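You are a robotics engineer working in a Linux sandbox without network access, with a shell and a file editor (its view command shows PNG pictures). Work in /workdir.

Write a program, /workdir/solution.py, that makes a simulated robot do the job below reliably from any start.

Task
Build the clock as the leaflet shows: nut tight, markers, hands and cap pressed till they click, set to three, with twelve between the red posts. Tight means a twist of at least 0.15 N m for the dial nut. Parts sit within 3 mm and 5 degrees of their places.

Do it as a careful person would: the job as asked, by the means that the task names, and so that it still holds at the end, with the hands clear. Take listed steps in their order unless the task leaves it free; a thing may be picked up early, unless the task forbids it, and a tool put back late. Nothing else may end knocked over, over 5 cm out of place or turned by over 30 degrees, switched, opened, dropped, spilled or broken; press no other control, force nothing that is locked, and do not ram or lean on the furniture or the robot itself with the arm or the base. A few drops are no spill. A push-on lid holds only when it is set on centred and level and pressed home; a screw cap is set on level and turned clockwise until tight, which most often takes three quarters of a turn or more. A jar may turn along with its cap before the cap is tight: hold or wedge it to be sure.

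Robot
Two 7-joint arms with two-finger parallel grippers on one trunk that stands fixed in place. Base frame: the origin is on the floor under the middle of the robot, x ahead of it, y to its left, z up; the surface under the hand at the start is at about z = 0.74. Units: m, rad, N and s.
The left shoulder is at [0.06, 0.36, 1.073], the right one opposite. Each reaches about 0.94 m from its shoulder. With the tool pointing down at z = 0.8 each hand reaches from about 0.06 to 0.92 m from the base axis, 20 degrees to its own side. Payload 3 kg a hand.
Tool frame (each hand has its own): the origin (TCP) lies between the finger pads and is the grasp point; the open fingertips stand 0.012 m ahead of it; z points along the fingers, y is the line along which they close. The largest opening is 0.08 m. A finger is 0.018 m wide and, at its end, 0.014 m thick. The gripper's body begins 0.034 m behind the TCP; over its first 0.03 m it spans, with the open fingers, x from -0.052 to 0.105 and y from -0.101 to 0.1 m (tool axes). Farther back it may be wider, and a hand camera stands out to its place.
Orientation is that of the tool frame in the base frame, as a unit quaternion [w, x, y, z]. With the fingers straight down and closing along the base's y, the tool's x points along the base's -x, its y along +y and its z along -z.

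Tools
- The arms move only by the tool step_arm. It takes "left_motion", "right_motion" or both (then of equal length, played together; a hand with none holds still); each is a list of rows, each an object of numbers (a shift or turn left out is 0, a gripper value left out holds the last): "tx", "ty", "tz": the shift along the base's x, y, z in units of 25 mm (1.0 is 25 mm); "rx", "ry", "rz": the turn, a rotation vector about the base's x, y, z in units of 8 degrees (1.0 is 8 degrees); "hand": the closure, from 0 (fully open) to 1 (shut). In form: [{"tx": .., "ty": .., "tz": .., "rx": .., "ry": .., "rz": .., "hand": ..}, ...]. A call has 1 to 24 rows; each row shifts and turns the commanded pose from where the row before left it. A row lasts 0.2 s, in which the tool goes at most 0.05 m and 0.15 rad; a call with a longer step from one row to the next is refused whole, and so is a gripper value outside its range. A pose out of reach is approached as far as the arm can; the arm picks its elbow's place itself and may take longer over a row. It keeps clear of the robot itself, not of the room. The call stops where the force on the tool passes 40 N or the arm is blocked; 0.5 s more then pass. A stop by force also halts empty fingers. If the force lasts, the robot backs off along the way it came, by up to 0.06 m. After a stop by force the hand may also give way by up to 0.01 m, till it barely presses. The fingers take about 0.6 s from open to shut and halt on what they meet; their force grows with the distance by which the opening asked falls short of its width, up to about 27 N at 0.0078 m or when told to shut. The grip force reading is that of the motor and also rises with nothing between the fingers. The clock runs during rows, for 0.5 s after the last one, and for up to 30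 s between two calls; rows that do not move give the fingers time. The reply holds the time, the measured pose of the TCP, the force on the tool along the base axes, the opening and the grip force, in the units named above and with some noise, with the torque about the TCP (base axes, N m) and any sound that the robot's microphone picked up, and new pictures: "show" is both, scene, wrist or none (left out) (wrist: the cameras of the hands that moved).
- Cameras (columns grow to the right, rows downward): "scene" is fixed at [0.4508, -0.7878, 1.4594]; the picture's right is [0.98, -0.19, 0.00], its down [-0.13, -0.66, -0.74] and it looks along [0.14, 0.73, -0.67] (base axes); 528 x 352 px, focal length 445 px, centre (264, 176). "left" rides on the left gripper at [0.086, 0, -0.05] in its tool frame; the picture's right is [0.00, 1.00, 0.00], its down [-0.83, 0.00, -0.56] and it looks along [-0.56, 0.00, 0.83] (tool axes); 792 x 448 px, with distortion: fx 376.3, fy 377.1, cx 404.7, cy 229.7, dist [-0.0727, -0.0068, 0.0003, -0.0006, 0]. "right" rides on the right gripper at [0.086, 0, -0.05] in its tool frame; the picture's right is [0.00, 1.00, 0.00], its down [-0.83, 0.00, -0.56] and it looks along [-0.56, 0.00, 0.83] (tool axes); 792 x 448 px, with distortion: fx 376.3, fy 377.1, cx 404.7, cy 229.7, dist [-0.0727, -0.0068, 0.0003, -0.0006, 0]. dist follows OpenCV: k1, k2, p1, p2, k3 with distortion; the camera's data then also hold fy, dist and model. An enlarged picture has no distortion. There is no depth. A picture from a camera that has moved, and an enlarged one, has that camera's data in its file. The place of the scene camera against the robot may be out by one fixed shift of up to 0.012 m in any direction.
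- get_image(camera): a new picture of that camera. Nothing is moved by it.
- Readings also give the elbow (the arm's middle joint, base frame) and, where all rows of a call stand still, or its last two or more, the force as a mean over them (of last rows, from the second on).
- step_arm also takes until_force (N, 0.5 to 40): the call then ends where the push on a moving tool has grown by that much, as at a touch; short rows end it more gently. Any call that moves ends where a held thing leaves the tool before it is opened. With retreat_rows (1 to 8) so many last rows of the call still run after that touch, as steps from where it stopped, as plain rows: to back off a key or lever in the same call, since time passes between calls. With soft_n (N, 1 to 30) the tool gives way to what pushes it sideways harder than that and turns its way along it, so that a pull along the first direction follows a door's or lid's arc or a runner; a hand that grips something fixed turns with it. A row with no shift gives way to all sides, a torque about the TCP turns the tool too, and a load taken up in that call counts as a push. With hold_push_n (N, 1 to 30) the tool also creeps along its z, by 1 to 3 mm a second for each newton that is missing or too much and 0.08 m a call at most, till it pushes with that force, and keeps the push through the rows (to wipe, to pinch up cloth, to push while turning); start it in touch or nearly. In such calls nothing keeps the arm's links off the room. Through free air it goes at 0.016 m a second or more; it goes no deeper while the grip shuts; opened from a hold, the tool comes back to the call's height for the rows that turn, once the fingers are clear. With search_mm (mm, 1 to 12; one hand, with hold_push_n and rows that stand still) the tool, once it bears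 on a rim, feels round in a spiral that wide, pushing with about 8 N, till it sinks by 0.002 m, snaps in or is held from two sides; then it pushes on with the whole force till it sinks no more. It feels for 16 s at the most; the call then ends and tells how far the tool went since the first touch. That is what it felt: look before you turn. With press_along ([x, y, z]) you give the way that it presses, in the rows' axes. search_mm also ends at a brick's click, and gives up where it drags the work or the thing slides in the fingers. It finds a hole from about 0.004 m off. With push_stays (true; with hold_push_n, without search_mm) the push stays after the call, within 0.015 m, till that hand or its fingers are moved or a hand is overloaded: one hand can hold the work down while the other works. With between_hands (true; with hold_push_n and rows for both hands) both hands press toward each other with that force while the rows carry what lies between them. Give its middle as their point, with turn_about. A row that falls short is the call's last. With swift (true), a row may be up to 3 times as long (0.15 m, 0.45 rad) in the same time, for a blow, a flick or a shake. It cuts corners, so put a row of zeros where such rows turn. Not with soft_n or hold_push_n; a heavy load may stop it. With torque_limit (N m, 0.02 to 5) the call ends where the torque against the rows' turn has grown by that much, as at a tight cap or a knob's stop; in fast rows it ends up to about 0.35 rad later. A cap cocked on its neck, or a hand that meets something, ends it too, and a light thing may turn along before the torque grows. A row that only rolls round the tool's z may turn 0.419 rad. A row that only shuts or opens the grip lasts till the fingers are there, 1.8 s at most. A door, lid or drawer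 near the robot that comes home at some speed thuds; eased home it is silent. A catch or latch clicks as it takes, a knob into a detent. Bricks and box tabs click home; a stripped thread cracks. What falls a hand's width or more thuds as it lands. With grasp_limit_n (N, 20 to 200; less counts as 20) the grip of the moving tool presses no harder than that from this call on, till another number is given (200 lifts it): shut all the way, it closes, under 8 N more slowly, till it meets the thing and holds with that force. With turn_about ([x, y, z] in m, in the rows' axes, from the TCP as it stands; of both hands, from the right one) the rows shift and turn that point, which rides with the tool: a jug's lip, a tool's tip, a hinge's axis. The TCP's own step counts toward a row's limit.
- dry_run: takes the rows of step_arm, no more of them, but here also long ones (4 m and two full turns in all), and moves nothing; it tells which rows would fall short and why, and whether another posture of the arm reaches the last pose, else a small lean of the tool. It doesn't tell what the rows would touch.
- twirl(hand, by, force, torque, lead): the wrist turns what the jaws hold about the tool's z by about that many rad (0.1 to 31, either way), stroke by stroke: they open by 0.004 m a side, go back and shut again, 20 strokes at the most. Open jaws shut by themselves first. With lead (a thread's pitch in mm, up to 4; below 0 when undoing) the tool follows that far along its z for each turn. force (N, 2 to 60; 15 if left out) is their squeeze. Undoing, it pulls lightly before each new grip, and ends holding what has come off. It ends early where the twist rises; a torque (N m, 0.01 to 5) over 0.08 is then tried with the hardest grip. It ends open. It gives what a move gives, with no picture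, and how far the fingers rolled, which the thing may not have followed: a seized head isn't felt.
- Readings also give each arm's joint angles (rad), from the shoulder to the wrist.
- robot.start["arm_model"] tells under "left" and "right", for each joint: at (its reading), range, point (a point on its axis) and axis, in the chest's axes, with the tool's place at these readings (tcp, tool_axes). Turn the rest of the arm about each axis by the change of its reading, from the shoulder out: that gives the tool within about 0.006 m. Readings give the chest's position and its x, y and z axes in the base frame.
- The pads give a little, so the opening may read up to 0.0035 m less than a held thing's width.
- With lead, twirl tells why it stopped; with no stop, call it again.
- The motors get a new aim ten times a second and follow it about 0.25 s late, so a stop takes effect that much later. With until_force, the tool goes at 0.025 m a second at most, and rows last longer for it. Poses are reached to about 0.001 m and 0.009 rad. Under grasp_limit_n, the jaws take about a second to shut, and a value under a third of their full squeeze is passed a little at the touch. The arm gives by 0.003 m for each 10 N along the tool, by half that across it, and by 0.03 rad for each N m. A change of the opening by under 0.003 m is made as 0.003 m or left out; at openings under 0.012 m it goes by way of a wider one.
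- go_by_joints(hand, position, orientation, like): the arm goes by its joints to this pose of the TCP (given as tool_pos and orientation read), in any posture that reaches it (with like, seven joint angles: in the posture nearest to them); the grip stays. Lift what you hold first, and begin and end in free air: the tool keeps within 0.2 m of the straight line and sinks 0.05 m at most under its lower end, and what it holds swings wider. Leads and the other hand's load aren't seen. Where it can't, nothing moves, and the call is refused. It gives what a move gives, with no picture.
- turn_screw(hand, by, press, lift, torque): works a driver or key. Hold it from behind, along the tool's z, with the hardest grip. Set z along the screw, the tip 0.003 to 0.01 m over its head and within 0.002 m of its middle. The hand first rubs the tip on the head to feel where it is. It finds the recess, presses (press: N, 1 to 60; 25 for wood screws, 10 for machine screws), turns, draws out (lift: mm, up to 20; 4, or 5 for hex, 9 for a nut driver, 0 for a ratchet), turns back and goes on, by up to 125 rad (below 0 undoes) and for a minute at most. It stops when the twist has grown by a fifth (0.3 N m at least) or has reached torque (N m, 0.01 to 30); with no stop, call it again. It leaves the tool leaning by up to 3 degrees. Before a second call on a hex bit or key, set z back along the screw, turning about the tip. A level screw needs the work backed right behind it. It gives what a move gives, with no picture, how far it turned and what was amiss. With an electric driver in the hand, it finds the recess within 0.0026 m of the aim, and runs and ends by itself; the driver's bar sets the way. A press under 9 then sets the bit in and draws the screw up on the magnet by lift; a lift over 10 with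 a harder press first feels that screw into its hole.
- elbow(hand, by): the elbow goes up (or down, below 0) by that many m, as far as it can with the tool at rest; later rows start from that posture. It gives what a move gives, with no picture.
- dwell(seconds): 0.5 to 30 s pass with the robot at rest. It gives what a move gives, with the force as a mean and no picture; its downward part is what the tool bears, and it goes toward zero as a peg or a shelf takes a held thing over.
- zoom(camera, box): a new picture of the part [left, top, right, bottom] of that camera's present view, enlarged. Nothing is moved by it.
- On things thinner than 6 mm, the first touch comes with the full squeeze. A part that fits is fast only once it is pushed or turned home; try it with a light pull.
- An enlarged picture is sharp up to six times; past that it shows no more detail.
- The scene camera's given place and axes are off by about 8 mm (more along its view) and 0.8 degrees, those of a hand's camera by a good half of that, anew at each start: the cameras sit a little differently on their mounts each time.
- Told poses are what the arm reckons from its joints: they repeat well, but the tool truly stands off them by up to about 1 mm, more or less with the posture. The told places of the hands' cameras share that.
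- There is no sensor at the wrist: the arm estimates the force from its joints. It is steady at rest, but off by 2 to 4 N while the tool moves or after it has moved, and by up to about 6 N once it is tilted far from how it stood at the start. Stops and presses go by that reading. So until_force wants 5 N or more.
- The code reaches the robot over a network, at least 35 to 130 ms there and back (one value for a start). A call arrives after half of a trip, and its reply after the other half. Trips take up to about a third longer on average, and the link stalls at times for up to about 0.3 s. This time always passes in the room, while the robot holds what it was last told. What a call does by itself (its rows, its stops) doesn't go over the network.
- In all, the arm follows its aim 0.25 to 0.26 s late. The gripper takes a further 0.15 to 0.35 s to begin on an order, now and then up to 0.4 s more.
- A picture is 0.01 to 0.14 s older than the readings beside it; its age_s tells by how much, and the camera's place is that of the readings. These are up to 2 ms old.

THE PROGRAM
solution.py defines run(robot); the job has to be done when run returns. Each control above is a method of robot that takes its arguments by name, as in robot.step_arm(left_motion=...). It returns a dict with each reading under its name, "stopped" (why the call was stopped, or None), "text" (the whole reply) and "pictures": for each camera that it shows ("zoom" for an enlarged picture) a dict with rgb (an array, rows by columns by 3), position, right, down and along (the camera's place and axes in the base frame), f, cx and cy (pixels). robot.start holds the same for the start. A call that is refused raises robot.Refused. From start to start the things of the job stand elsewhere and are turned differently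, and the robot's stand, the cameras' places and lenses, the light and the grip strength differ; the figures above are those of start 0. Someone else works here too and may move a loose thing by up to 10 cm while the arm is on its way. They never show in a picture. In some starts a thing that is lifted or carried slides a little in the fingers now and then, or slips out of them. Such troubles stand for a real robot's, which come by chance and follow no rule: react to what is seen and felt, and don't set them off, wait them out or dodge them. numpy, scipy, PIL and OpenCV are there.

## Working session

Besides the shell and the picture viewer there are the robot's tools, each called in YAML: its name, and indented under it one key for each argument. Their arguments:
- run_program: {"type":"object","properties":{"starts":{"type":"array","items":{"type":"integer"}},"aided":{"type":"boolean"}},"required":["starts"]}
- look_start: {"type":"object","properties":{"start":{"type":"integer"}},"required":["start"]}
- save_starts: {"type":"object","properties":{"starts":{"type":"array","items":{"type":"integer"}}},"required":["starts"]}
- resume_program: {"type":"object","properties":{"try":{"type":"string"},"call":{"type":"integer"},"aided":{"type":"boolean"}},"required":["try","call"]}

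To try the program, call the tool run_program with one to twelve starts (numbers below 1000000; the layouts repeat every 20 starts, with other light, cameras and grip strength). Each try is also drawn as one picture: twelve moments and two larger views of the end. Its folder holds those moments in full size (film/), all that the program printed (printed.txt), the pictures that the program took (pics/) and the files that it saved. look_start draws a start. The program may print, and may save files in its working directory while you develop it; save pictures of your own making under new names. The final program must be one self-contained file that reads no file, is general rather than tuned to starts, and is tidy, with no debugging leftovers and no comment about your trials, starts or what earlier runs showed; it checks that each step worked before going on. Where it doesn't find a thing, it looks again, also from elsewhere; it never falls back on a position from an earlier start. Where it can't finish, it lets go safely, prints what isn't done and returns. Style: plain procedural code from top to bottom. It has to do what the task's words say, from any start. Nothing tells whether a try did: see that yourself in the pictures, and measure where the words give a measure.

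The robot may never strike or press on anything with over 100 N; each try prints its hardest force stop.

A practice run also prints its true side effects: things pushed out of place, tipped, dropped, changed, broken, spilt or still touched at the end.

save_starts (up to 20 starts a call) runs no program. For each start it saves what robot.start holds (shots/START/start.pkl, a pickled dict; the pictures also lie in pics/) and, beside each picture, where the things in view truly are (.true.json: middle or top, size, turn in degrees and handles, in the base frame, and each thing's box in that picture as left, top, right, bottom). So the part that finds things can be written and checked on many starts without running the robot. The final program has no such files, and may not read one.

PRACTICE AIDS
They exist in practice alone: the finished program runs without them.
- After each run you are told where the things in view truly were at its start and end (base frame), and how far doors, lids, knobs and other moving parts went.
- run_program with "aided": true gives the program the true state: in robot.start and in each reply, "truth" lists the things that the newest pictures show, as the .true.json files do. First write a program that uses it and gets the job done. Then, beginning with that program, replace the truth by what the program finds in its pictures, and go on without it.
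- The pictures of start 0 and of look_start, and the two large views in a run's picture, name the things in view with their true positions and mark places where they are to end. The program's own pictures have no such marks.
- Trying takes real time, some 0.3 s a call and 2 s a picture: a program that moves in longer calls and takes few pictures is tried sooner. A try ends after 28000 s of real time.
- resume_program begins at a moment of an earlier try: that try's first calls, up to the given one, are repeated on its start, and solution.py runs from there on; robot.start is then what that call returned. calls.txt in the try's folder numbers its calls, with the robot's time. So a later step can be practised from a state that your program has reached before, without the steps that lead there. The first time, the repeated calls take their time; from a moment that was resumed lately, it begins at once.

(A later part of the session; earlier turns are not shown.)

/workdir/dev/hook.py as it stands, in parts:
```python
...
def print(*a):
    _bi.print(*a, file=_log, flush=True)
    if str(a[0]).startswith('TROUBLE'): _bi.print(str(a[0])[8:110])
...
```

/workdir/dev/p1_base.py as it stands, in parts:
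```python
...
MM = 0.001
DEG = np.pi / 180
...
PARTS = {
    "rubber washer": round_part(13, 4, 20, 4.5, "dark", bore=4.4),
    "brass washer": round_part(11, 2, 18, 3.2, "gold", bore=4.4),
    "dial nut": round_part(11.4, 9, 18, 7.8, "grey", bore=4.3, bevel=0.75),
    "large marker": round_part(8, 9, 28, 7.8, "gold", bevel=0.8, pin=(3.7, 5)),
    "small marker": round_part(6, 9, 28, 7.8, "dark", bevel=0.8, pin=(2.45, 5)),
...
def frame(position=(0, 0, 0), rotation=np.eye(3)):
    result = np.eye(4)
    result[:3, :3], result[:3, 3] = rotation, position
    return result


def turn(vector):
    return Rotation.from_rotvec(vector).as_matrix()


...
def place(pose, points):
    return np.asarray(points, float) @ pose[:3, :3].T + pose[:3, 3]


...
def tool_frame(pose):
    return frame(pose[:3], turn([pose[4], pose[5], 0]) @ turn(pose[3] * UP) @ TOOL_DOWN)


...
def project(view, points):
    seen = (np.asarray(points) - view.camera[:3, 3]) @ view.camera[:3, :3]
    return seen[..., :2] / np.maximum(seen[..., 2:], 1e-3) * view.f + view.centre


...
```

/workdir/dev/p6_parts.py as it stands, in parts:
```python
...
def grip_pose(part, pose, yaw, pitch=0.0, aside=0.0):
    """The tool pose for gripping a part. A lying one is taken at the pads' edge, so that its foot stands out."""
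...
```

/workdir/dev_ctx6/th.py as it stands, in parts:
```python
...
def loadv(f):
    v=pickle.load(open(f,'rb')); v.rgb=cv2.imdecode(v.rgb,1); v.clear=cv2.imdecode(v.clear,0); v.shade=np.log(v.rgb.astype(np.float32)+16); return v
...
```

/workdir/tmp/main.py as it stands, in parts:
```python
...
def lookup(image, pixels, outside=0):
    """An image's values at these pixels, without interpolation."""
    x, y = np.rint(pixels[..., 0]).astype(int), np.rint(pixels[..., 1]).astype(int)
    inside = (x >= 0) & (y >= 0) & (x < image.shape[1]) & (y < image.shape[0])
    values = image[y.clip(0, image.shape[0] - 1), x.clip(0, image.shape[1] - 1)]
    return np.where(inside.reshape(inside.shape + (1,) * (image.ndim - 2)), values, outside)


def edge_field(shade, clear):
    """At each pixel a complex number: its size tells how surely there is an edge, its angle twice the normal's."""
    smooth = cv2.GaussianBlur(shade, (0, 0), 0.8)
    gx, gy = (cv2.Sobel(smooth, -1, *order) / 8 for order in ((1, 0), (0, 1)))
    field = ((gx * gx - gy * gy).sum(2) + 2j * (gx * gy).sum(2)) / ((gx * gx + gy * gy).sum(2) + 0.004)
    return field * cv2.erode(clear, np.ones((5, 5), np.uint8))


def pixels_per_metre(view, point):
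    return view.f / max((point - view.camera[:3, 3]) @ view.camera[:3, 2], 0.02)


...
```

```bash
cd /workdir; ls runs/035_start50 | head -30; cat dev/m.py; cat dev/p1_base.py
```

```text
calls.txt
ck15.pkl
ck16.pkl
film
film.png
log.txt
pics
printed.txt
solution.py
v1255.jpg
v1255.pkl
v1262.jpg
v1262.pkl
v1267.jpg
v1267.pkl
v1274.jpg
v1274.pkl
v1279.jpg
v1279.pkl
v1282.jpg
v1282.pkl
v1288.jpg
v1288.pkl
v1294.jpg
v1294.pkl
v1309.jpg
v1309.pkl
v1313.jpg
v1313.pkl
v1314.jpg
import sys,cv2,numpy as np,glob
# m.py RUN cols width n1 n2 ... (a-b ranges)
run=sys.argv[1]; cols=int(sys.argv[2]); w=int(sys.argv[3]); fs=[]
allf=sorted(glob.glob(f'/workdir/runs/{run}/v*.jpg'))
for a in sys.argv[4:]:
    lo,hi=(a.split('-')+[a])[:2]
    fs+=[f for f in allf if int(lo)<=int(f[-8:-4])<=int(hi)]
h=int(w*.5657); ims=[cv2.resize(cv2.imread(f),(w,h),interpolation=cv2.INTER_AREA) for f in fs]
while len(ims)%cols: ims.append(0*ims[0])
cv2.imwrite('/workdir/tmp/a.png',np.vstack([np.hstack(ims[i:i+cols]) for i in range(0,len(ims),cols)]))
"""Builds the poured clock: movement, rubber washer, panel, brass washer, nut, markers, hands, cap."""
from functools import partial
from itertools import dropwhile, permutations
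from types import SimpleNamespace

import cv2
import numpy as np
from scipy.ndimage import gaussian_filter1d, maximum_filter
from scipy.optimize import least_squares
from scipy.spatial.transform import Rotation

MM = 0.001
DEG = np.pi / 180
UP = np.array([0.0, 0.0, 1.0])
HANDS = ("left", "right")

# The robot. A tool pose is (x, y, z, yaw, lean about x, lean about y); yaw 0 has the camera toward the robot.
SIDE = {"left": 1, "right": -1}
TOOL_DOWN = np.diag([-1.0, 1.0, -1.0])
FULL_OPENING = 80 * MM
FINGERTIP = 12 * MM
HAND_POINTS = MM * np.array(  # in the tool's frame: its body, the box on its back, the camera and the wrist
    [(x, y, -34) for x in (-20, 0, 20) for y in np.linspace(-101, 101, 15)]
    + [(x, y, z) for x in (-52, -36) for y in (-30, 0, 30) for z in (-45, -65, -85)]
    + [(x, y, -46) for x in (72, 88, 105) for y in (-14, 14)]
    + [(x, y, z) for x in (-50, 50) for y in (-40, 0, 40) for z in (-105, -135, -165)])
TABLE_Z = 0.74

# The kit. Heights are above the table unless a name says otherwise.
BOARD = 9 * MM
CASE_HALF, CASE_HEIGHT = 27.5 * MM, 16.5 * MM
SHAFT = ((4 * MM, 36.8 * MM), (2.35 * MM, 46 * MM), (1.35 * MM, 60 * MM))  # radius, top above the case's foot
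HANGER = (46.5 * MM, 8.5 * MM, 2 * MM)  # reach from the shaft, half width, height above the case's foot
POCKET_FLOOR, POCKET_TOP, SEAT, GUIDE_TOP = 34.5 * MM, 39.6 * MM, 54 * MM, 63.5 * MM
POST = (74.2 * MM, 101 * MM)
PANEL_HALF, PANEL_THICKNESS, PANEL_ON_BLOCK = 90 * MM, 6 * MM, 55 * MM
HOLE_CIRCLE = 73 * MM
CLOCK_STEPS = MM * np.array([(103, 64), (82, 70), (67, 86), (14, 100)])  # half widths and heights that enclose the clock
NUT_PITCH, NUT_TWIST = 1 * MM, 0.24  # the twist in N m, with a margin over the 0.15 asked for
HOLE_RADIUS = {"large marker": 3.85 * MM, "small marker": 2.62 * MM, "shaft": 4.5 * MM}
SEATS = {"rubber washer": CASE_HEIGHT, "brass washer": 26.3 * MM, "dial nut": 28.3 * MM,  # above the case's foot
         "hour hand": 39.6 * MM, "minute hand": 48.2 * MM, "cap": 56.2 * MM}
HOURS = {"hour hand": 3, "minute hand": 12}
UNDER = {"hour hand": "dial nut", "minute hand": "hour hand", "cap": "minute hand"}


def round_part(radius, height, top, grip, tint, bore=0.0, bevel=0.0, dome=0.0, pin=(0, 0), blade=()):
    """Sizes in millimetres. top is the height of its top where it is laid out, grip how far the fingertips reach below that."""
    return SimpleNamespace(radius=radius * MM, height=height * MM, top=top * MM, grip=grip * MM, tint=tint,
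                           bore=bore * MM, bevel=bevel * MM, dome=dome * MM, pin_radius=pin[0] * MM,
                           pin=pin[1] * MM, blade=np.array(blade) * MM)


PARTS = {
    "rubber washer": round_part(13, 4, 20, 4.5, "dark", bore=4.4),
    "brass washer": round_part(11, 2, 18, 3.2, "gold", bore=4.4),
    "dial nut": round_part(11.4, 9, 18, 7.8, "grey", bore=4.3, bevel=0.75),
    "large marker": round_part(8, 9, 28, 7.8, "gold", bevel=0.8, pin=(3.7, 5)),
    "small marker": round_part(6, 9, 28, 7.8, "dark", bevel=0.8, pin=(2.45, 5)),
    "hour hand": round_part(7, 8, 17, 6.8, "gold", bore=2.6, blade=((12, 3.8), (33, 6.5), (46, 0.3))),
    "minute hand": round_part(7, 8, 17, 6.8, "gold", bore=1.6, blade=((12, 3), (48, 4.5), (66, 0.3))),
    "cap": round_part(6, 9, 18, 7.5, "red", dome=3),
}

W = SimpleNamespace()  # the robot and what is known so far


class Trouble(Exception):
    """A step did not go as planned."""


# ---------------------------------------------------------------- frames

def frame(position=(0, 0, 0), rotation=np.eye(3)):
    result = np.eye(4)
    result[:3, :3], result[:3, 3] = rotation, position
    return result


def turn(vector):
    return Rotation.from_rotvec(vector).as_matrix()


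def turn_vector(rotation):
    return Rotation.from_matrix(rotation).as_rotvec()


def upright(position, yaw=0.0):
    return frame(position, turn(yaw * UP))


def nudge(x):
    """The frame for three shifts and a rotation vector."""
    return frame(x[:3], turn(x[3:6]))


def place(pose, points):
    return np.asarray(points, float) @ pose[:3, :3].T + pose[:3, 3]


def inverse(pose):
    return np.linalg.inv(pose)


def heading(angle):
    return np.stack([np.cos(angle), np.sin(angle), np.zeros_like(angle)], -1)


def bearing(vector):
    return np.arctan2(vector[1], vector[0])


def lean_of(pose):
    return np.arccos(np.clip(pose[2, 2], -1, 1))


def tipped(pose, vector, pivot):
    """A pose turned by a rotation vector about one of its own points."""
    point = place(pose, pivot)
    return frame(point, turn(vector)) @ frame(-point) @ pose


def wrap(angle, period=2 * np.pi):
    return (angle + period / 2) % period - period / 2


def unit(vectors):
    return vectors / np.linalg.norm(vectors, axis=-1, keepdims=True)


def apart(a, b):
    """Level distance between two points."""
    return float(np.hypot(a[0] - b[0], a[1] - b[1]))


def tool_frame(pose):
    return frame(pose[:3], turn([pose[4], pose[5], 0]) @ turn(pose[3] * UP) @ TOOL_DOWN)


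def tool_pose(tool, near_yaw):
    """The inverse of tool_frame, with the yaw that lies nearest to near_yaw."""
    axis = np.cross(UP, -tool[:3, 2])
    lean = axis / np.sinc(np.arccos(np.clip(-tool[2, 2], -1, 1)) / np.pi)
    yaw = bearing((turn(-lean) @ tool[:3, :3] @ TOOL_DOWN)[:, 0])
    return np.r_[tool[:3, 3], near_yaw + wrap(yaw - near_yaw), lean[:2]]


def pose_at(position, yaw=0.0, pitch=0.0):
    """A tool pose; a pitch above zero makes the camera look more steeply down."""
    return np.r_[position, yaw, pitch * heading(yaw + np.pi / 2)[:2]]


def raised(pose, by):
    return pose + np.r_[0, 0, by, 0, 0, 0]


# ---------------------------------------------------------------- moving

def listen(reply):
    W.clicks += any(word in line for line in reply["text"].splitlines() if line.startswith("heard")
                    for word in ("snap", "click"))
    return reply


def note(reply):
    """Keeps a reply, and notices in it when a held thing is gone."""
    before, W.reply, W.settled = W.reply, listen(reply), False
    if W.held is not None:
        hand, name = W.held.hand, W.held.name
        if opening(hand) < W.held.opening - W.held.give or "left the tool" in (reply["stopped"] or ""):
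            W.held, W.lost = None, (before[hand + "_tool_pos"] + reading(hand, "tool_pos")) / 2
            raise Trouble(f"the {name} slipped out of the fingers")
    return reply


def reading(hand, name):
    return np.array(W.reply[f"{hand}_{name}"])


def tool_now(hand):
    w, x, y, z = reading(hand, "orientation")
    return frame(reading(hand, "tool_pos"), Rotation.from_quat([x, y, z, w]).as_matrix())


def pose_now(hand):
    return tool_pose(tool_now(hand), W.aim[hand][3])


def opening(hand):
    return float(reading(hand, "grip_width"))


def row(shift=np.zeros(3), spin=np.zeros(3)):
    values = np.r_[np.asarray(shift) / (25 * MM), np.asarray(spin) / (8 * DEG)]
    return dict(zip(("tx", "ty", "tz", "rx", "ry", "rz"), map(float, values)))


def play(paths, **options):
    """Runs the hands through lists of tool poses, one row each. Returns why it was stopped, or None."""
    count = len(next(iter(paths.values())))
    for first in range(0, count, 24):
        motions = {}
        for hand, path in paths.items():
            tools = [tool_frame(pose) for pose in [W.aim[hand], *path[first:first + 24]]]
            motions[hand + "_motion"] = [row(b[:3, 3] - a[:3, 3], turn_vector(b[:3, :3] @ a[:3, :3].T))
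                                         for a, b in zip(tools, tools[1:])]
        stopped = note(W.robot.step_arm(**motions, **options))["stopped"]
        for hand, path in paths.items():
            done = path[first:first + 24]
            W.aim[hand] = np.array(done[len(done) // 2 if stopped else -1])
            if stopped:
                W.aim[hand] = pose_now(hand)
        if stopped:
            return stopped
    return None


def lines(goals, speed):
    """Straight paths from the present aims to the goals, all with the same number of rows."""
    steps = 1
    for hand, goal in goals.items():
        change = goal - W.aim[hand]
        steps = max(steps, np.linalg.norm(change[:3]) / (0.2 * speed),
                    (abs(change[3]) + np.linalg.norm(change[4:])) / 0.14)
    return {hand: list(np.linspace(W.aim[hand], goal, int(np.ceil(steps)) + 1)[1:]) for hand, goal in goals.items()}


def move_hands(goals, speed=0.2):
    """A move through free air. The arm lands up to half a millimetre off its aim, so the aim is averaged."""
    stopped = play(lines(goals, speed))
    if stopped:
        raise Trouble(f"a move was stopped: {stopped}")
    for hand, goal in goals.items():
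        error = pose_now(hand) - goal
        if np.linalg.norm(error[:3]) > 6 * MM:
            W.aim[hand] = goal + error
            raise Trouble(f"the {hand} hand fell short of its goal")
        W.aim[hand] = goal + 0.3 * error


def move(hand, goal, speed=0.2):
    move_hands({hand: goal}, speed)


def lift(hand, by, speed=0.1):
    """Straight up from a touch or a press, after which the aim is no longer known."""
    play(lines({hand: raised(W.aim[hand], by)}, speed))
    W.aim[hand] = pose_now(hand)


def set_jaws(hand, width):
    """A stop by force halts the fingers, so the order is then given again."""
    closure = float(np.clip(1 - width / FULL_OPENING, 0, 1))
    for _ in range(3):
        if not note(W.robot.step_arm(**{hand + "_motion": [{"hand": closure}]}))["stopped"]:
            return
        W.aim[hand] = pose_now(hand)


def rest(seconds=0.5):
    note(W.robot.dwell(seconds=seconds))
    W.settled = True


def shoulder(hand):
    return np.array([0.06, 0.36 * SIDE[hand], 1.073])


def azimuth(hand, pose):
    return bearing(pose[:3] - shoulder(hand))


def follow_wrist(hand):
    """Takes up the tool's pose after the arm has gone its own way."""
    W.aim[hand][3] = SIDE[hand] * reading(hand, "joint angles")[6] + azimuth(hand, W.aim[hand])
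    W.aim[hand] = pose_now(hand)


def spare_reach(hand, pose):
    """How much farther the arm could stretch at this tool pose."""
    axis = tool_frame(pose)[:3, 2]
    offset = pose[:3] - 0.207 * axis - shoulder(hand)
    along = offset @ axis
    return 0.719 - np.hypot(along, np.linalg.norm(offset - along * axis) - 0.088)


def cramped(hand, pose):
    """By how much the wrist is too near the shoulder for the elbow to fold at this tool pose."""
    return max(0.0, 0.31 - apart(pose[:3] - 0.207 * tool_frame(pose)[:3, 2], shoulder(hand)))


def spare_roll(hand, pose):
    """How far the last wrist joint stays from its stops at this tool pose."""
    roll = SIDE[hand] * (pose[3] - azimuth(hand, pose))
    return min(119 * DEG - roll, roll + 209 * DEG)


# ---------------------------------------------------------------- cameras

def told_camera(picture):
    axes = np.array([picture["right"], picture["down"], picture["along"]]).T
    return frame(picture["position"], Rotation.from_matrix(axes).as_matrix())


def project(view, points):
    seen = (np.asarray(points) - view.camera[:3, 3]) @ view.camera[:3, :3]
    return seen[..., :2] / np.maximum(seen[..., 2:], 1e-3) * view.f + view.centre


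def on_level(view, pixels, z):
    """Where the rays through these pixels meet the height z."""
    slopes = (np.asarray(pixels) - view.centre) / view.f
    rays = np.concatenate([slopes, np.ones_like(slopes[..., :1])], -1) @ view.camera[:3, :3].T
    return view.camera[:3, 3] + rays * (z - view.camera[2, 3]) / rays[..., 2:]


def hide(view, corners):
    """Marks the part of a view that a convex body with these corners covers."""
    hull = cv2.convexHull(np.clip(project(view, corners), -2e4, 2e4).astype(np.int32))
    cv2.fillConvexPoly(view.clear, hull, 0)


def make_view(hand, picture, rgb, f, centre, clear):
    """A picture with its calibrated camera, the tool's frame at that moment and the fingers masked."""
    tool = frame(reading(hand, "tool_pos"), (told_camera(picture) @ inverse(W.told_mount[hand]))[:3, :3])
    view = SimpleNamespace(hand=hand, shade=np.log(rgb.astype(np.float32) + 16), clear=clear, fields={},
                           f=f, centre=np.array(centre), tool=tool, camera=tool @ W.mount[hand])
    half, margin = opening(hand) / 2, W.mount_doubt[hand]
    for side in (-1, 1):
        for sections in (((0.012, 0, 0.014), (-0.006, 0, 0.014)), ((-0.006, 0.005, 0.014), (-0.03, 0.013, 0.03))):
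            hide(view, place(tool, [(x * (0.0095 + margin), side * (half + y), z + margin) for x in (-1, 1)
                                    for z, inner, outer in sections for y in (inner - margin / 4, outer + margin)]))
    return view


def enlarge(hand, box):
    if not W.settled:
        rest()
    return listen(W.robot.zoom(camera=hand, box=[float(edge) for edge in box]))["pictures"]["zoom"]


def close_view(hand, points, margin):
    """An enlarged picture that holds these points with a margin around them."""
    lens = W.lens[hand]
    seen = place(inverse(tool_now(hand) @ W.mount[hand]), np.atleast_2d(points))
    slopes = seen[:, :2] / seen[:, 2:]
    square = (slopes ** 2).sum(1, keepdims=True).clip(0, 2)
    pixels = slopes * (1 + lens.k1 * square + lens.k2 * square ** 2) * lens.f + lens.centre
    spread = margin * lens.f / seen[:, 2:] * np.sqrt(1 + square)
    low, high = (pixels - spread).min(0), (pixels + spread).max(0)
    size = lens.size * np.clip(((high - low) / lens.size).max(), 1 / 6, 1)
    corner = np.clip((low + high - size) / 2, 0, lens.size - size)
    picture = enlarge(hand, np.r_[corner, corner + size])
    rgb = picture["rgb"]
    centre = (picture["cx"] - 0.5, picture["cy"] - 0.5)
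    return make_view(hand, picture, rgb, picture["f"], centre, np.ones(rgb.shape[:2], np.uint8))


def wide_view(hand):
    """The camera's whole field at twice its resolution, blended from four enlarged pictures."""
    lens = W.lens[hand]
    f, size, centre = 2 * lens.f, tuple(int(n) for n in 2.1 * lens.size), 2.1 * lens.centre
    total, weights = np.zeros((size[1], size[0], 3), np.float32), np.zeros(size[::-1], np.float32)
    for corner in np.array([(0, 0), (0.46, 0), (0, 0.46), (0.46, 0.46)]):
        picture = enlarge(hand, np.r_[corner * lens.size, (corner + 0.54) * lens.size])
        scale = f / picture["f"]
        warp = np.c_[scale * np.eye(2), centre - scale * np.array([picture["cx"] - 0.5, picture["cy"] - 0.5])]
        inside = np.pad(np.ones(np.array(picture["rgb"].shape[:2]) - 4, np.uint8), 2)
        weight = cv2.warpAffine(cv2.distanceTransform(inside, cv2.DIST_L1, 3), warp, size)
        tile = cv2.warpAffine(picture["rgb"], warp, size).astype(np.float32)
        shared = (weight > 1) & (weights > 1)
        if shared.any():
            tile *= (total[shared] / weights[shared, None]).sum(0) / tile[shared].sum(0)
        total += tile * weight[..., None]
        weights += weight
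    rgb = total / np.maximum(weights, 1e-6)[..., None]
    return make_view(hand, picture, rgb, f, centre, (weights > 1).astype(np.uint8))


def viewpoint(hand, target, distance, yaw=0.0, pitch=0.0):
    """The tool pose that has the target in the middle of the hand's picture."""
    pose = pose_at(np.zeros(3), yaw, pitch)
    pose[:3] = target - place(tool_frame(pose) @ W.mount[hand], [0, 0, distance])
    return pose


def begin(robot):
    W.robot, W.reply, W.settled, W.clicks, W.table, W.dragged = robot, robot.start, False, 0, TABLE_Z, 0.0
    W.cradle = W.movement = W.panel = W.held = W.lost = W.taken = W.examined = None
    W.views, W.failed_grips, W.homes, W.filled, W.panel_seated = [], [], {}, set(), False
    W.aim, W.lens, W.told_mount, W.mount, W.mount_doubt = {}, {}, {}, {}, {}
    for hand in HANDS:
        picture = robot.start["pictures"][hand]
        W.aim[hand] = tool_pose(tool_now(hand), 0.0)
        W.lens[hand] = SimpleNamespace(f=picture["f"], centre=np.array([picture["cx"], picture["cy"]]),
                                       k1=picture["dist"][0], k2=picture["dist"][1],
                                       size=np.array(picture["rgb"].shape[1::-1], float))
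        W.told_mount[hand] = inverse(tool_now(hand)) @ told_camera(picture)
        W.mount[hand], W.mount_doubt[hand] = W.told_mount[hand], 8 * MM
```

```bash
cd /workdir; python3 dev/m.py 035_start50 2 760 1279 1282 1288 1294
```

```text
(no output)
```

View /workdir/tmp/a.png

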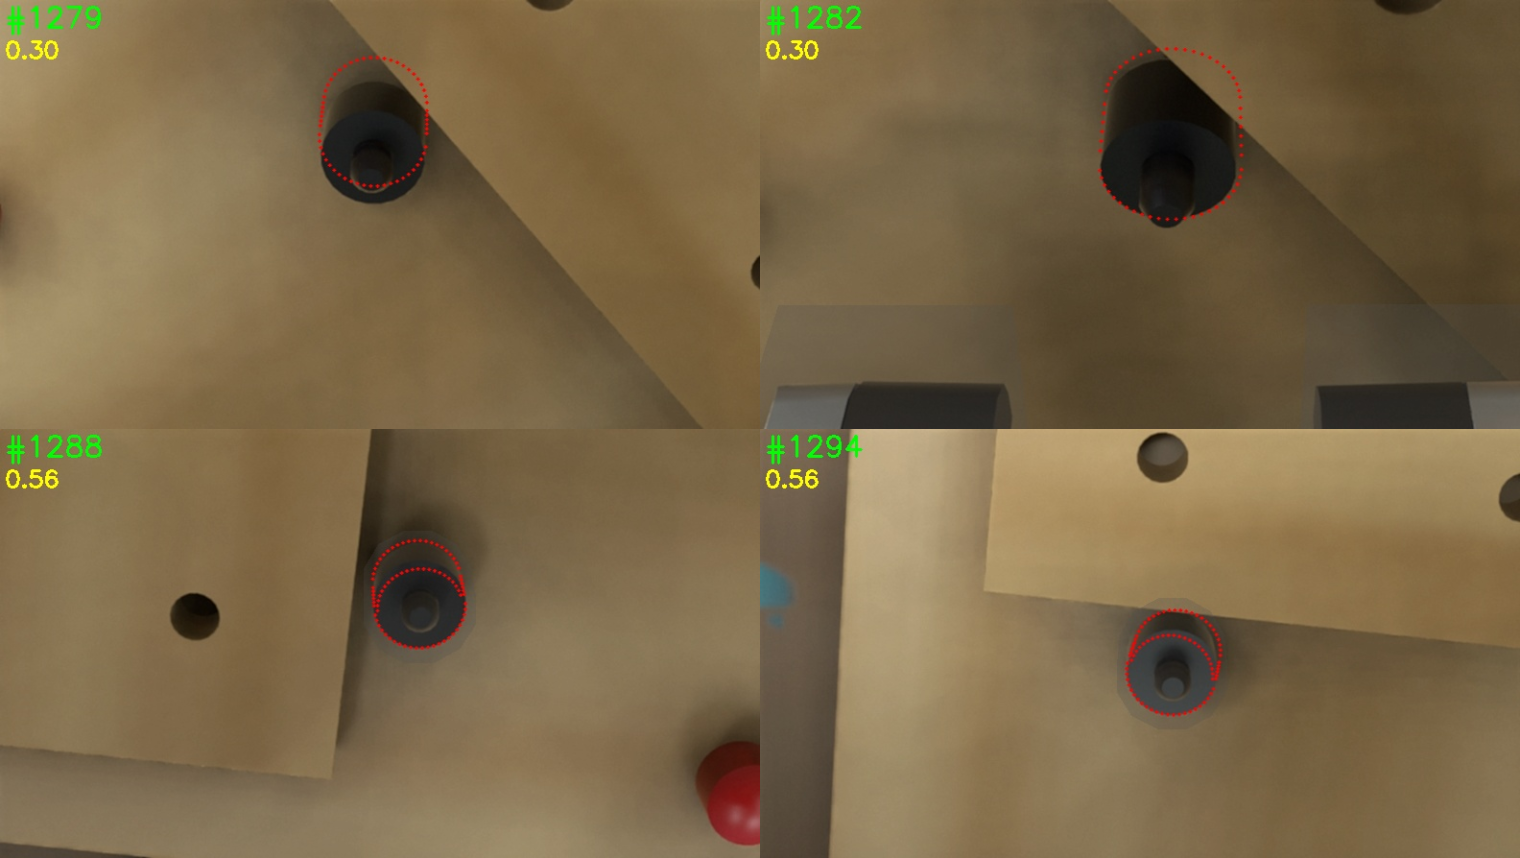

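```bash
cd /workdir; cat dev/th.py; cat dev/p2_vision.py; cat dev/hook.py | head -120
```

```text
exec(open('dev/data.py').read())
import main,re
def views_of(run):
    steps=[(int(m.group(2)),m.group(1)) for m in re.finditer(r'== step \d+ (.*?) call (\d+)',open(f'runs/{run}/log.txt').read())]
    for f in sorted(glob.glob(f'runs/{run}/v*.pkl')):
        n=int(f[-8:-4]); name=re.sub(r' \d+$','',[s for c,s in steps if c<n][-1]); yield n,name,f
def loadv(f):
    v=pickle.load(open(f,'rb')); v.rgb=cv2.imdecode(v.rgb,1); v.clear=cv2.imdecode(v.clear,0); v.shade=np.log(v.rgb.astype(np.float32)+16); return v
def remask(v,width):
    v.clear[:]=1; half,margin=width/2,1.5*MM
    for side in (-1, 1):
        for sections in (((0.012, 0, 0.014), (-0.006, 0, 0.014)), ((-0.006, 0.005, 0.014), (-0.03, 0.013, 0.03))):
            hide(v, place(v.tool, [(x * (0.0095 + margin), side * (half + y), z + margin) for x in (-1, 1) for z, inner, outer in sections for y in (inner - margin/4, outer + margin)]))
def held_views(run):
    for n,name,f in views_of(run):
        if name not in PARTS: continue
        v=pickle.load(open(f,'rb'))
        for k,(p,seen) in v.marks.items():
            q=inverse(v.tool)@p
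            if k[0]=='round_outline' and np.linalg.norm(q[:3,3])<14*MM:
                v=loadv(f); remask(v,2*PARTS[name].radius-1.5*MM); yield n,name,v,q


# ---------------------------------------------------------------- outlines
# An outline is a function of the eye's place in a thing's frame. It gives rows of points on the
# thing's visible edges, each followed by the edge's direction.

def ring(radius, z, count=48, centre=(0, 0)):
    angles = (np.arange(count) + 0.5) * 2 * np.pi / count
    return np.c_[radius * heading(angles) + [centre[0], centre[1], z], heading(angles + np.pi / 2)]


def segment(a, b, count=8):
    a, b = np.array(a, float), np.array(b, float)
    return np.c_[np.linspace(a, b, count + 2)[1:-1], np.tile(unit(b - a), (count, 1))]


def carried(pose, edges):
    return np.c_[place(pose, edges[:, :3]), edges[:, 3:] @ pose[:3, :3].T]


def facing(edges, eye):
    """Which points of an anticlockwise level edge have their outer side toward the eye."""
    return (np.cross(edges[:, 3:], UP) * (eye - edges[:, :3])).sum(1) > 0


def flanks(radius, low, high, eye, count=6):
    """The two straight edges of an upright cylinder."""
    distance = np.hypot(eye[0], eye[1])
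    if distance < 2 * radius or distance * (high - low) < 1.2 * MM * np.linalg.norm(eye):
        return np.zeros((0, 6))
    feet = radius * heading(bearing(eye) + np.array([-1, 1]) * np.arccos(radius / distance))
    return np.vstack([segment(foot + low * UP, foot + high * UP, count) for foot in feet])


def rounded_rim(part, eye):
    """Where a part's bevelled or domed top stands against the background."""
    curve = (part.radius ** 2 + part.dome ** 2) / (2 * part.dome) if part.dome else part.bevel
    least = np.arccos(part.radius / curve) if part.dome else 0.0
    edges = ring(1, 0)
    slopes = np.arctan(-(edges[:, :3] @ eye) / (eye[2] + 1e-9))
    normals = np.maximum(slopes, least)[:, None]
    edges[:, :3] *= part.radius + curve * (np.cos(normals) - np.cos(least))
    edges[:, 2:3] = part.dome + curve * (np.sin(normals) - 1)
    return edges[slopes > 0]


def round_outline(part, eye):
    """A disc, ring, marker, cap or hub with the middle of its top at the origin, seen from any side."""
    above, below = eye[2] > 0, eye[2] < -part.height
    foot = ring(part.radius, -part.height)
    edges = [foot[facing(foot, eye) != below]]
    if part.bore and above:
        edges += [ring(part.bore, 0, 32), ring(part.radius - part.bevel, 0)]
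    else:
        edges += [flanks(part.radius, -part.height, -part.bevel, eye), rounded_rim(part, eye)]
    if part.bore and below:
        edges += [ring(part.bore, -part.height, 32)]
    if part.pin:
        end = -part.height - part.pin
        tip = ring(part.pin_radius - MM, end, 12)
        pin = np.vstack([flanks(part.pin_radius, end + MM, -part.height, eye, 4), tip[facing(tip, eye) != (eye[2] < end)]])
        crossings = pin[:, :3] + (eye - pin[:, :3]) * ((part.height + pin[:, 2]) / (pin[:, 2] - eye[2]))[:, None]
        edges.append(pin[below | (np.hypot(*crossings[:, :2].T) > part.radius + 0.5 * MM)])
    if len(part.blade):
        edges.append(blade_outline(part, eye))
    return np.vstack(edges)


def fallen_outline(part, eye):
    """A part without its blade, with the inner edges that tell its top from its foot."""
    edges = [round_outline(without_blade(part), eye)]
    if part.bore:
        return edges[0]
    if eye[2] < -part.height:
        foot = ring(part.radius, -part.height)
        edges += [foot[facing(foot, eye)]] + [ring(SHAFT[-1][0], -part.height, 16)] * bool(part.dome)
    elif eye[2] > 0:
        top = ring(part.radius - part.bevel / 2, -part.bevel / 2)
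        edges.append(top[facing(top, eye)])
    if part.pin and eye[2] < -part.height - part.pin:
        base, tip = ring(part.pin_radius, -part.height, 24), ring(part.pin_radius - MM, -part.height - part.pin, 12)
        edges += [base[facing(base, eye)], tip[facing(tip, eye)]]
    return np.vstack(edges)


def blade_outline(part, eye):
    z = 0.8 * MM - part.height
    return np.vstack([segment((a[0], side * a[1], z), (b[0], side * b[1], z), 12)
                      for a, b in zip(part.blade, part.blade[1:]) for side in (-1, 1)])


def without_blade(part):
    return SimpleNamespace(**{**vars(part), "blade": ()})


def box_silhouette(half, low, high, eye, count, rounding=0.0):
    """The level edges of a square box that stand against the background."""
    edges = []
    for angle in np.arange(4) * np.pi / 2:
        slant = np.arctan2(eye @ heading(angle) - half, eye[2] - high)
        x = half - rounding * (1 - np.cos(slant))
        z = (low + rounding if slant > 0 else high - rounding) - rounding * np.sin(slant)
        edges.append(carried(upright((0, 0, 0), angle), segment((x, -0.9 * half, z), (x, 0.9 * half, z), count)))
    return np.vstack(edges)


def shaft_outline(eye, above=0.0):
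    """The movement's bush, tube and spindle above a height, with the origin in the middle of the case's foot."""
    edges, low = [], max(above, CASE_HEIGHT)
    for radius, high in SHAFT:
        if high > low + 2 * MM:
            rim = ring(radius, high, 16)
            edges += [flanks(radius, low + 0.5 * MM, high - MM, eye, 10)]
            edges += [rim[facing(rim, eye) != (high == SHAFT[-1][1])]]
            low = high
    return np.vstack(edges)


def stack_outline(name, eye):
    """The shaft above a part's seat, and the nut or hub just under that seat."""
    edges = [shaft_outline(eye, SEATS[name])]
    if name in UNDER:
        part = PARTS[UNDER[name]]
        top = (SEATS[UNDER[name]] + part.height) * UP
        edges.append(carried(frame(top), np.vstack([ring(part.radius - part.bevel, 0, 32),
                                                    flanks(part.radius, -part.height, 0, eye - top, 10)])))
    return np.vstack(edges)


def case_outline(eye):
    return np.vstack([box_silhouette(CASE_HALF, 0, CASE_HEIGHT, eye, 14, 3.2 * MM), shaft_outline(eye)])


def movement_outline(eye):
    edges = [case_outline(eye)]
    reach, half, z = HANGER
    if eye[0] > -0.6 * eye[2]:
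        edges += [segment((reach, -half, z), (reach, half, z))]
        edges += [segment((reach - 10 * MM, y, z), (reach, y, z), 5) for y in (-half, half)]
    return np.vstack(edges)


def hole_places():
    """The twelve marker holes in the panel's frame."""
    return HOLE_CIRCLE * heading(np.arange(12) * np.pi / 6)


def hole_kind(hour):
    return "small marker" if hour % 3 else "large marker"


def hole_outline(kind, eye):
    return ring(HOLE_RADIUS[kind], 0, 24)


def panel_outline(eye):
    edges = [ring(HOLE_RADIUS[hole_kind(hour)], 0, 12, centre) for hour, centre in enumerate(hole_places())]
    edges.append(ring(HOLE_RADIUS["shaft"], 0, 12))
    edges.append(box_silhouette(PANEL_HALF, -PANEL_THICKNESS, 0, eye, 20))
    return np.vstack(edges)


def dial_outline(eye):
    """The panel's edges, its empty holes and the markers in the others."""
    edges = [box_silhouette(PANEL_HALF, -PANEL_THICKNESS, 0, eye, 20)]
    for hour, centre in enumerate(hole_places()):
        part = PARTS[hole_kind(hour)]
        top = centre + part.height * UP
        edges.append(carried(frame(top), round_outline(part, eye - top))[::3] if hour in W.filled
                     else ring(HOLE_RADIUS[hole_kind(hour)], 0, 20, centre))
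    return np.vstack(edges)


def cradle_outline(eye):
    """The tops of the posts' guides, with the pocket's walls or else the dial; the red posts stand toward +x."""
    edges = []
    for angle in np.arange(4) * np.pi / 2:
        side = []
        for y in (-1, 1):
            side += [segment((x, y * POST[0], GUIDE_TOP), (x, y * 91 * MM, GUIDE_TOP), 6) for x in (93.8 * MM, POST[1])]
            if not W.panel_seated:
                side += [segment((x, y * 12 * MM, POCKET_TOP), (x, y * 28 * MM, POCKET_TOP), 5) for x in (30.4 * MM, 36 * MM)]
                side += [segment((POST[0], y * POST[0], SEAT), (POST[0], y * 88 * MM, SEAT), 4)]
        edges.append(carried(upright((0, 0, 0), angle), np.vstack(side)))
    if W.panel_seated:
        top = (SEAT + PANEL_THICKNESS) * UP
        edges.append(carried(frame(top), dial_outline(eye - top)))
    return np.vstack(edges)


# ---------------------------------------------------------------- matching outlines to pictures

def lookup(image, pixels, outside=0):
    """An image's values at these pixels, without interpolation."""
    x, y = np.rint(pixels[..., 0]).astype(int), np.rint(pixels[..., 1]).astype(int)
    inside = (x >= 0) & (y >= 0) & (x < image.shape[1]) & (y < image.shape[0])
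    values = image[y.clip(0, image.shape[0] - 1), x.clip(0, image.shape[1] - 1)]
    return np.where(inside.reshape(inside.shape + (1,) * (image.ndim - 2)), values, outside)


def edge_field(shade, clear):
    """At each pixel a complex number: its size tells how surely there is an edge, its angle twice the normal's."""
    smooth = cv2.GaussianBlur(shade, (0, 0), 0.8)
    gx, gy = (cv2.Sobel(smooth, -1, *order) / 8 for order in ((1, 0), (0, 1)))
    field = ((gx * gx - gy * gy).sum(2) + 2j * (gx * gy).sum(2)) / ((gx * gx + gy * gy).sum(2) + 0.004)
    return field * cv2.erode(clear, np.ones((5, 5), np.uint8))


def pixels_per_metre(view, point):
    return view.f / max((point - view.camera[:3, 3]) @ view.camera[:3, 2], 0.02)


def traced(view, outline, pose):
    """An outline's points in the room, their pixels and the edge's normals in the picture."""
    edges = carried(pose, outline(place(inverse(pose), view.camera[:3, 3])))
    pixels = project(view, edges[:, :3])
    along = project(view, edges[:, :3] + 0.1 * MM * edges[:, 3:]) - pixels
    return edges[:, :3], pixels, unit(along[:, ::-1] * [1, -1] + 1e-12)


def search(views, outline, poses, span, step, axes=np.eye(3)[:2]):
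    """Tries each pose on a grid of shifts along two axes. Returns the best pose and its score, at most 1."""
    ticks = np.arange(-span, span + step / 2, step)
    grid = np.stack(np.meshgrid(ticks, ticks), -1).reshape(-1, 2)
    best, best_score = poses[0], -1.0
    for pose in poses:
        scores, seen, count = np.zeros(len(grid)), np.zeros(len(grid)), 0
        for view in views:
            shrink = max(1, int(0.8 * step * pixels_per_metre(view, pose[:3, 3]) + 0.5))
            if shrink not in view.fields:
                height, width = np.array(view.clear.shape) // shrink
                shade = view.shade[:height * shrink, :width * shrink].reshape(height, shrink, width, shrink, 3)
                clear = view.clear[shrink // 2::shrink, shrink // 2::shrink][:height, :width]
                view.fields[shrink] = edge_field(shade.mean((1, 3)), np.ascontiguousarray(clear))
            points, pixels, normals = traced(view, outline, pose)
            rates = np.stack([(project(view, points + MM * axis) - pixels) / MM for axis in axes])
            moved = (pixels + np.tensordot(grid, rates, 1) + 0.5) / shrink - 0.5
            field = lookup(view.fields[shrink], moved)
            scores += (field * (normals[:, 0] - 1j * normals[:, 1]) ** 2).real.sum(1)
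            seen += (field != 0).sum(1)
            count += len(points)
        scores /= np.maximum(seen, 0.5 * count)
        if scores.max() > best_score:
            best, best_score = frame(grid[scores.argmax()] @ axes) @ pose, scores.max()
    return best, best_score


def likeness(views, outline, pose):
    """How well the pictures show an outline at this pose, from 0 to 1."""
    return np.mean([search([view], outline, [pose], 0.5 * MM, 0.5 * MM)[1] for view in views])


def nearby_edges(view, pixels, normals, reach):
    """For each pixel: how far along its normal the best edge lies, how sure it is, and whether it is in view."""
    blur = max(0.7, reach / 6)
    step = blur / 2
    offsets = np.arange(-np.ceil(reach / step) - 6, np.ceil(reach / step) + 7) * step
    across = pixels[:, None] + offsets[:, None] * normals[:, None]
    profile = 0
    for sideways in np.array([-2, -1, 0, 1, 2]) * max(1, blur / 2):
        spots = (across + sideways * normals[:, None, ::-1] * [1, -1]).astype(np.float32)
        profile += np.exp(cv2.remap(view.shade, spots[..., 0], spots[..., 1], cv2.INTER_LINEAR, None, cv2.BORDER_REPLICATE))
    profile /= profile.mean(1, keepdims=True)
    slope = np.linalg.norm(gaussian_filter1d(profile, 2, axis=1, order=1, mode="nearest"), axis=2) * 6
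    before, at, after = slope[:, 4:-6], slope[:, 5:-5], slope[:, 6:-4]
    sure = at ** 2 / (at ** 2 + 0.15 ** 2) * ((at >= before) & (at > after))
    rows, best = np.arange(len(pixels)), (sure * np.sqrt(at) * np.exp(-(offsets[5:-5] / reach) ** 2)).argmax(1)
    before, at, after = before[rows, best], at[rows, best], after[rows, best]
    found = offsets[5:-5][best] + step * np.clip(0.5 * (after - before) / (2 * at - before - after + 1e-9), -1, 1)
    return found, sure[rows, best], lookup(view.clear, across[:, 4:-4]).all(1)


def doubts(level=0.0, height=0.0, yaw=0.0, lean=0.0, ray=np.zeros(3), axes=np.eye(3)):
    """Rows of a shift and a turn by which a pose may well be off; ray is one more shift."""
    rows = np.diag([level, level, height, lean, lean, yaw]) @ np.kron(np.eye(2), axes.T)
    return np.vstack([rows, np.r_[ray, 0, 0, 0]])


def along_ray(view, point, length):
    return length * unit(point - view.camera[:3, 3])


def fit(views, outline, pose, doubt, reach=MM, in_view=0.5):
    """Fits an outline to the pictures' edges. Returns the pose and the share of the outline that was seen."""
    fitted, x = pose, np.zeros(len(doubt))
    for narrowing in (1, 1, 0.5, 0.5, 0.3, 0.3):
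        rows, misses, sures, count = [], [], [], 0
        for view in views:
            window = max(2.0, narrowing * reach * pixels_per_metre(view, fitted[:3, 3]))
            points, pixels, normals = traced(view, outline, fitted)
            found, sure, seen = nearby_edges(view, pixels, normals, window)
            shifts = doubt[:, None, :3] + np.cross(doubt[:, None, 3:], points - fitted[:3, 3])
            rates = ((project(view, points + 0.01 * shifts) - pixels) * normals).sum(2).T / 0.01
            tolerance = max(0.7, window / 4)
            rows.append(rates[seen] / tolerance)
            misses.append(found[seen] / tolerance)
            sures.append(sure[seen])
            count += len(points)
        rows, misses, sures = np.vstack(rows), np.concatenate(misses), np.concatenate(sures)
        change = np.zeros(len(doubt))
        for _ in range(6):
            weights = 0.3 * sures / (1 + (misses - rows @ change) ** 2) ** 2
            change = np.linalg.solve(rows.T * weights @ rows + np.eye(len(doubt)), rows.T * weights @ misses - x)
        x += change
        shift, spin = (x @ doubt).reshape(2, 3)
        fitted = frame(pose[:3, 3] + shift, turn(spin) @ pose[:3, :3])
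    matched = (sures > 0.3) & (np.abs(misses - rows @ change) < 1.8)
    return fitted, matched.sum() / max(len(matched), in_view * count)


def plan_view(view, z, step):
    """The picture as seen from above if all lay at the height z: the points, their shades and which are seen."""
    x, y = np.meshgrid(np.arange(0.2, 0.95, step), np.arange(-0.75, 0.6, step), indexing="ij")
    points = np.stack([x, y, np.full_like(x, z)], -1)
    pixels = project(view, points).astype(np.float32)
    clear = lookup(view.clear, pixels).astype(np.uint8)
    rows, columns = (np.flatnonzero(clear.any(axis)) for axis in (1, 0))
    window = np.s_[rows[0]:rows[-1] + 1, columns[0]:columns[-1] + 1]
    shade = cv2.remap(view.shade, pixels[window][..., 0], pixels[window][..., 1], cv2.INTER_LINEAR)
    return points[window], shade, np.ascontiguousarray(clear[window])


def peaks(points, scores, least, spacing):
    """The points at a score map's local maxima above a least score, best first."""
    found = (scores == maximum_filter(scores, spacing)) & (scores > least)
    return points[found][np.argsort(-scores[found])]


def circles(view, z, radius, least=0.3):
    """The middles of level circles of this radius at the height z."""
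    step = 0.7 * MM
    points, shade, clear = plan_view(view, z, step)
    field = edge_field(shade, clear)
    ticks = np.arange(-int(radius / step) - 3, int(radius / step) + 4)
    spots = ticks[None] + 1j * ticks[:, None]
    weights = np.exp(-0.5 * (np.abs(spots) - radius / step) ** 2 / 0.6)
    kernel = weights * np.exp(2j * np.angle(spots)) / weights.sum()
    scores = sum(cv2.filter2D(np.float32(part(field)), -1, np.float32(part(kernel))) for part in (np.real, np.imag))
    return peaks(points, scores, least, 11)


# ================= DEV HOOK =================
import pickle as _pk, os as _os, time as _time, traceback as _tb, builtins as _bi, re as _re
_log = open('log.txt', 'w')
np.set_printoptions(suppress=True, precision=2, linewidth=200)
def print(*a):
    _bi.print(*a, file=_log, flush=True)
    if str(a[0]).startswith('TROUBLE'): _bi.print(str(a[0])[8:110])
class _Rob:
    def __init__(s, r): s.r = r; s.n = 0; s.ey = 0; s.h = 'left'; s.start = r.start; s.Refused = r.Refused
    def __getattr__(s, name):
        f = getattr(s.r, name)
        def g(**k):
            s.n += 1
            rep = f(**k)
            if 'truth' in rep: s.truth = rep['truth']
            if name != 'zoom':
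                h = k.get('hand') or ('left' if 'left_motion' in k else 'right' if 'right_motion' in k else getattr(s, 'h', 'left')); s.h = h
                opts = {a: b for a, b in k.items() if not a.endswith('_motion')}
                s.ey = max(s.ey, rep['left_elbow'][1]); opts = {a: b for a, b in opts.items() if a not in ('hand', 'position', 'orientation', 'like')}
                if name == 'go_by_joints': opts = np.array(rep[h + '_joint angles'])
                rows = k.get(h + '_motion', [])
                extra = _re.sub(r'stops so far: \d+, the hardest at \d+ N', '', ' '.join(l for l in rep['text'].split('\n') if not _re.match(r'(left_|right_|time|chest|\w+ joints allow)', l)))
                hs = HANDS if 'left_motion' in k and 'right_motion' in k or name == 'dwell' and getattr(W, 'two', 0) else [h]
                if name != 'dwell' or VERBOSE: print(f"  #{s.n} t{rep['time']:.0f} {name} {len(rows)}{rows[0] if len(rows)==1 and 'hand' in rows[0] else ''} {opts if len(opts) else ''}", *[f"{h[0]} {np.array(rep[h+'_tool_pos'])*1000} F{np.round(rep[h+'_contact_force'],0)} w{rep[h+'_grip_width']*1000:.1f}" for h in hs], extra[:400])
            return rep
        return g
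_fit, _cv, _wv, _pics = fit, close_view, wide_view, []
def _flush():
    while _pics:
        n, v = _pics.pop(0)
        im = np.clip(np.exp(v.shade) - 16, 0, 255).astype('u1')[..., ::-1].copy()
        im[v.clear == 0] = im[v.clear == 0] * 0.75 + 20
        for k, (o, p, seen) in enumerate(list(v.marks.values())[-14:]):
            for q in traced(v, o, p)[1]:
                if np.abs(q).max() < 5000: cv2.circle(im, (int(q[0] * 16), int(q[1] * 16)), 20, (255, 255, 0) if seen > .6 else (0, 0, 255), -1, cv2.LINE_AA, 4)
            if k < 4: cv2.putText(im, f'{seen:.2f}', (5, 60 + 25 * k), 0, .8, (0, 255, 255), 2)
        cv2.putText(im, f'#{n}', (5, 28), 0, 1, (0, 255, 0), 2)
        cv2.imwrite(f'v{n:04d}.jpg', im)
        if KEEP:
            u = SimpleNamespace(**vars(v)); u.rgb = cv2.imencode('.png', np.clip(np.exp(v.shade) - 15.5, 0, 255).astype('u1'))[1]; u.clear = cv2.imencode('.png', v.clear)[1]
            u.fields = {}; u.marks = {k: m[1:] for k, m in v.marks.items()}; del u.shade; _pk.dump(u, open(f'v{n:04d}.pkl', 'wb'))
def fit(views, outline, pose, doubt, reach=MM, in_view=0.5):
    p, seen = _fit(views, outline, pose, doubt, reach, in_view)
    for v in views:
        if hasattr(v, 'marks'): v.marks[(getattr(getattr(outline, 'func', outline), '__name__', '').replace('case', 'movement'), *np.round(p[:2, 3] * 40))] = (outline, p, seen)
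    return p, seen
def _keep(v):
    if len(_pics) > 6: keep = _pics[-5:]; del _pics[-5:]; _flush(); _pics.extend(keep)
    v.marks = {}; _pics.append((W.robot.n, v)); return v
def close_view(*a, **k): return _keep(_cv(*a, **k))
def wide_view(*a, **k): return _keep(_wv(*a, **k))
def _save(i):
    d = {k: v for k, v in vars(W).items() if k != 'robot'}
    d['examined'] = None
    d['views'] = [SimpleNamespace(**{**vars(v), 'fields': {}, 'marks': {}, 'shade': v.shade.astype('f2')}) for v in W.views[-6:]]
    _pk.dump((W.robot.n, d), open(f'ck{i}.pkl', 'wb'))
def run(robot):
    rob = _Rob(robot); first = 0; t0 = _time.time()
    if RESUME:
        first = RESUME[1]; rob.n, d = _pk.load(open(f'/workdir/runs/{RESUME[0]}/ck{first}.pkl', 'rb')); vars(W).update(d); W.robot = rob; W.examined = None; W.failed_grips = []
        for v in W.views: v.shade = v.shade.astype('f4')
    else:
        begin(rob)
    try:
        for i, (name, step) in list(enumerate(STEPS))[first:LAST]:
            if not W.settled: rest()
            _save(i); print(f'== step {i} {name} call {rob.n} real {_time.time()-t0:.0f} elbow y {rob.ey:.2f}'); rob.ey = 0
            if not persist(name, step): _bi.print('GAVE UP', name); break
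        if LAST is None: stand_back()
        rest(); _save(i + 1); print(f'== step {i+1} end call {rob.n}')
    except Exception:
        print(_tb.format_exc()[-900:]); _bi.print('FAILED')
    _flush()
```

```bash
cd /workdir; cat > dev/t25.py <<'E'
exec(open('dev/th.py').read())
vs=[loadv(f'runs/035_start50/v{n}.pkl') for n in (1288,1294)]
part=PARTS['small marker']
pose=frame([.4866,.0793,.7495],turn([np.pi,0,0]))
for v in vs:
    print(v.shade.shape, pixels_per_metre(v,pose[:3,3])/1000)
    v.edges=cv2.dilate(np.uint8(np.abs(edge_field(v.shade,v.clear))>0.3),np.ones((7,7),np.uint8))
cv2.imwrite('tmp/a.png',np.hstack([v.edges*255 for v in vs]))
def cl(goal,levels):
    across = part.radius + np.arange(2, 20) * MM
    spots = np.stack(np.meshgrid(np.arange(-9, 10) * MM, np.r_[across, -across], levels), -1)
    return np.mean(np.min([lookup(view.edges, project(view, place(tool_frame(goal), spots))) for view in vs],0))
for yaw in range(-90,90,15):
    print(yaw,[round(cl(grip_pose(part,pose,yaw*DEG,0,a*MM),np.arange(1,9)*MM),4) for a in (-5,0,5)])
E
python3 dev/t25.py
```

```text
(447, 792, 3) 7.623199588940471
(447, 792, 3) 7.500715499972625
-90 [np.float64(0.0068), np.float64(0.0093), np.float64(0.0128)]
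-75 [np.float64(0.0042), np.float64(0.0106), np.float64(0.0166)]
-60 [np.float64(0.0212), np.float64(0.0154), np.float64(0.0261)]
-45 [np.float64(0.0154), np.float64(0.0256), np.float64(0.0256)]
-30 [np.float64(0.0274), np.float64(0.0228), np.float64(0.0183)]
-15 [np.float64(0.0408), np.float64(0.0247), np.float64(0.0009)]
0 [np.float64(0.0439), np.float64(0.0214), np.float64(0.0)]
15 [np.float64(0.0309), np.float64(0.0234), np.float64(0.0159)]
30 [np.float64(0.0208), np.float64(0.0243), np.float64(0.0236)]
45 [np.float64(0.0132), np.float64(0.0207), np.float64(0.0245)]
60 [np.float64(0.0157), np.float64(0.0143), np.float64(0.0207)]
75 [np.float64(0.0121), np.float64(0.0148), np.float64(0.0164)]
```

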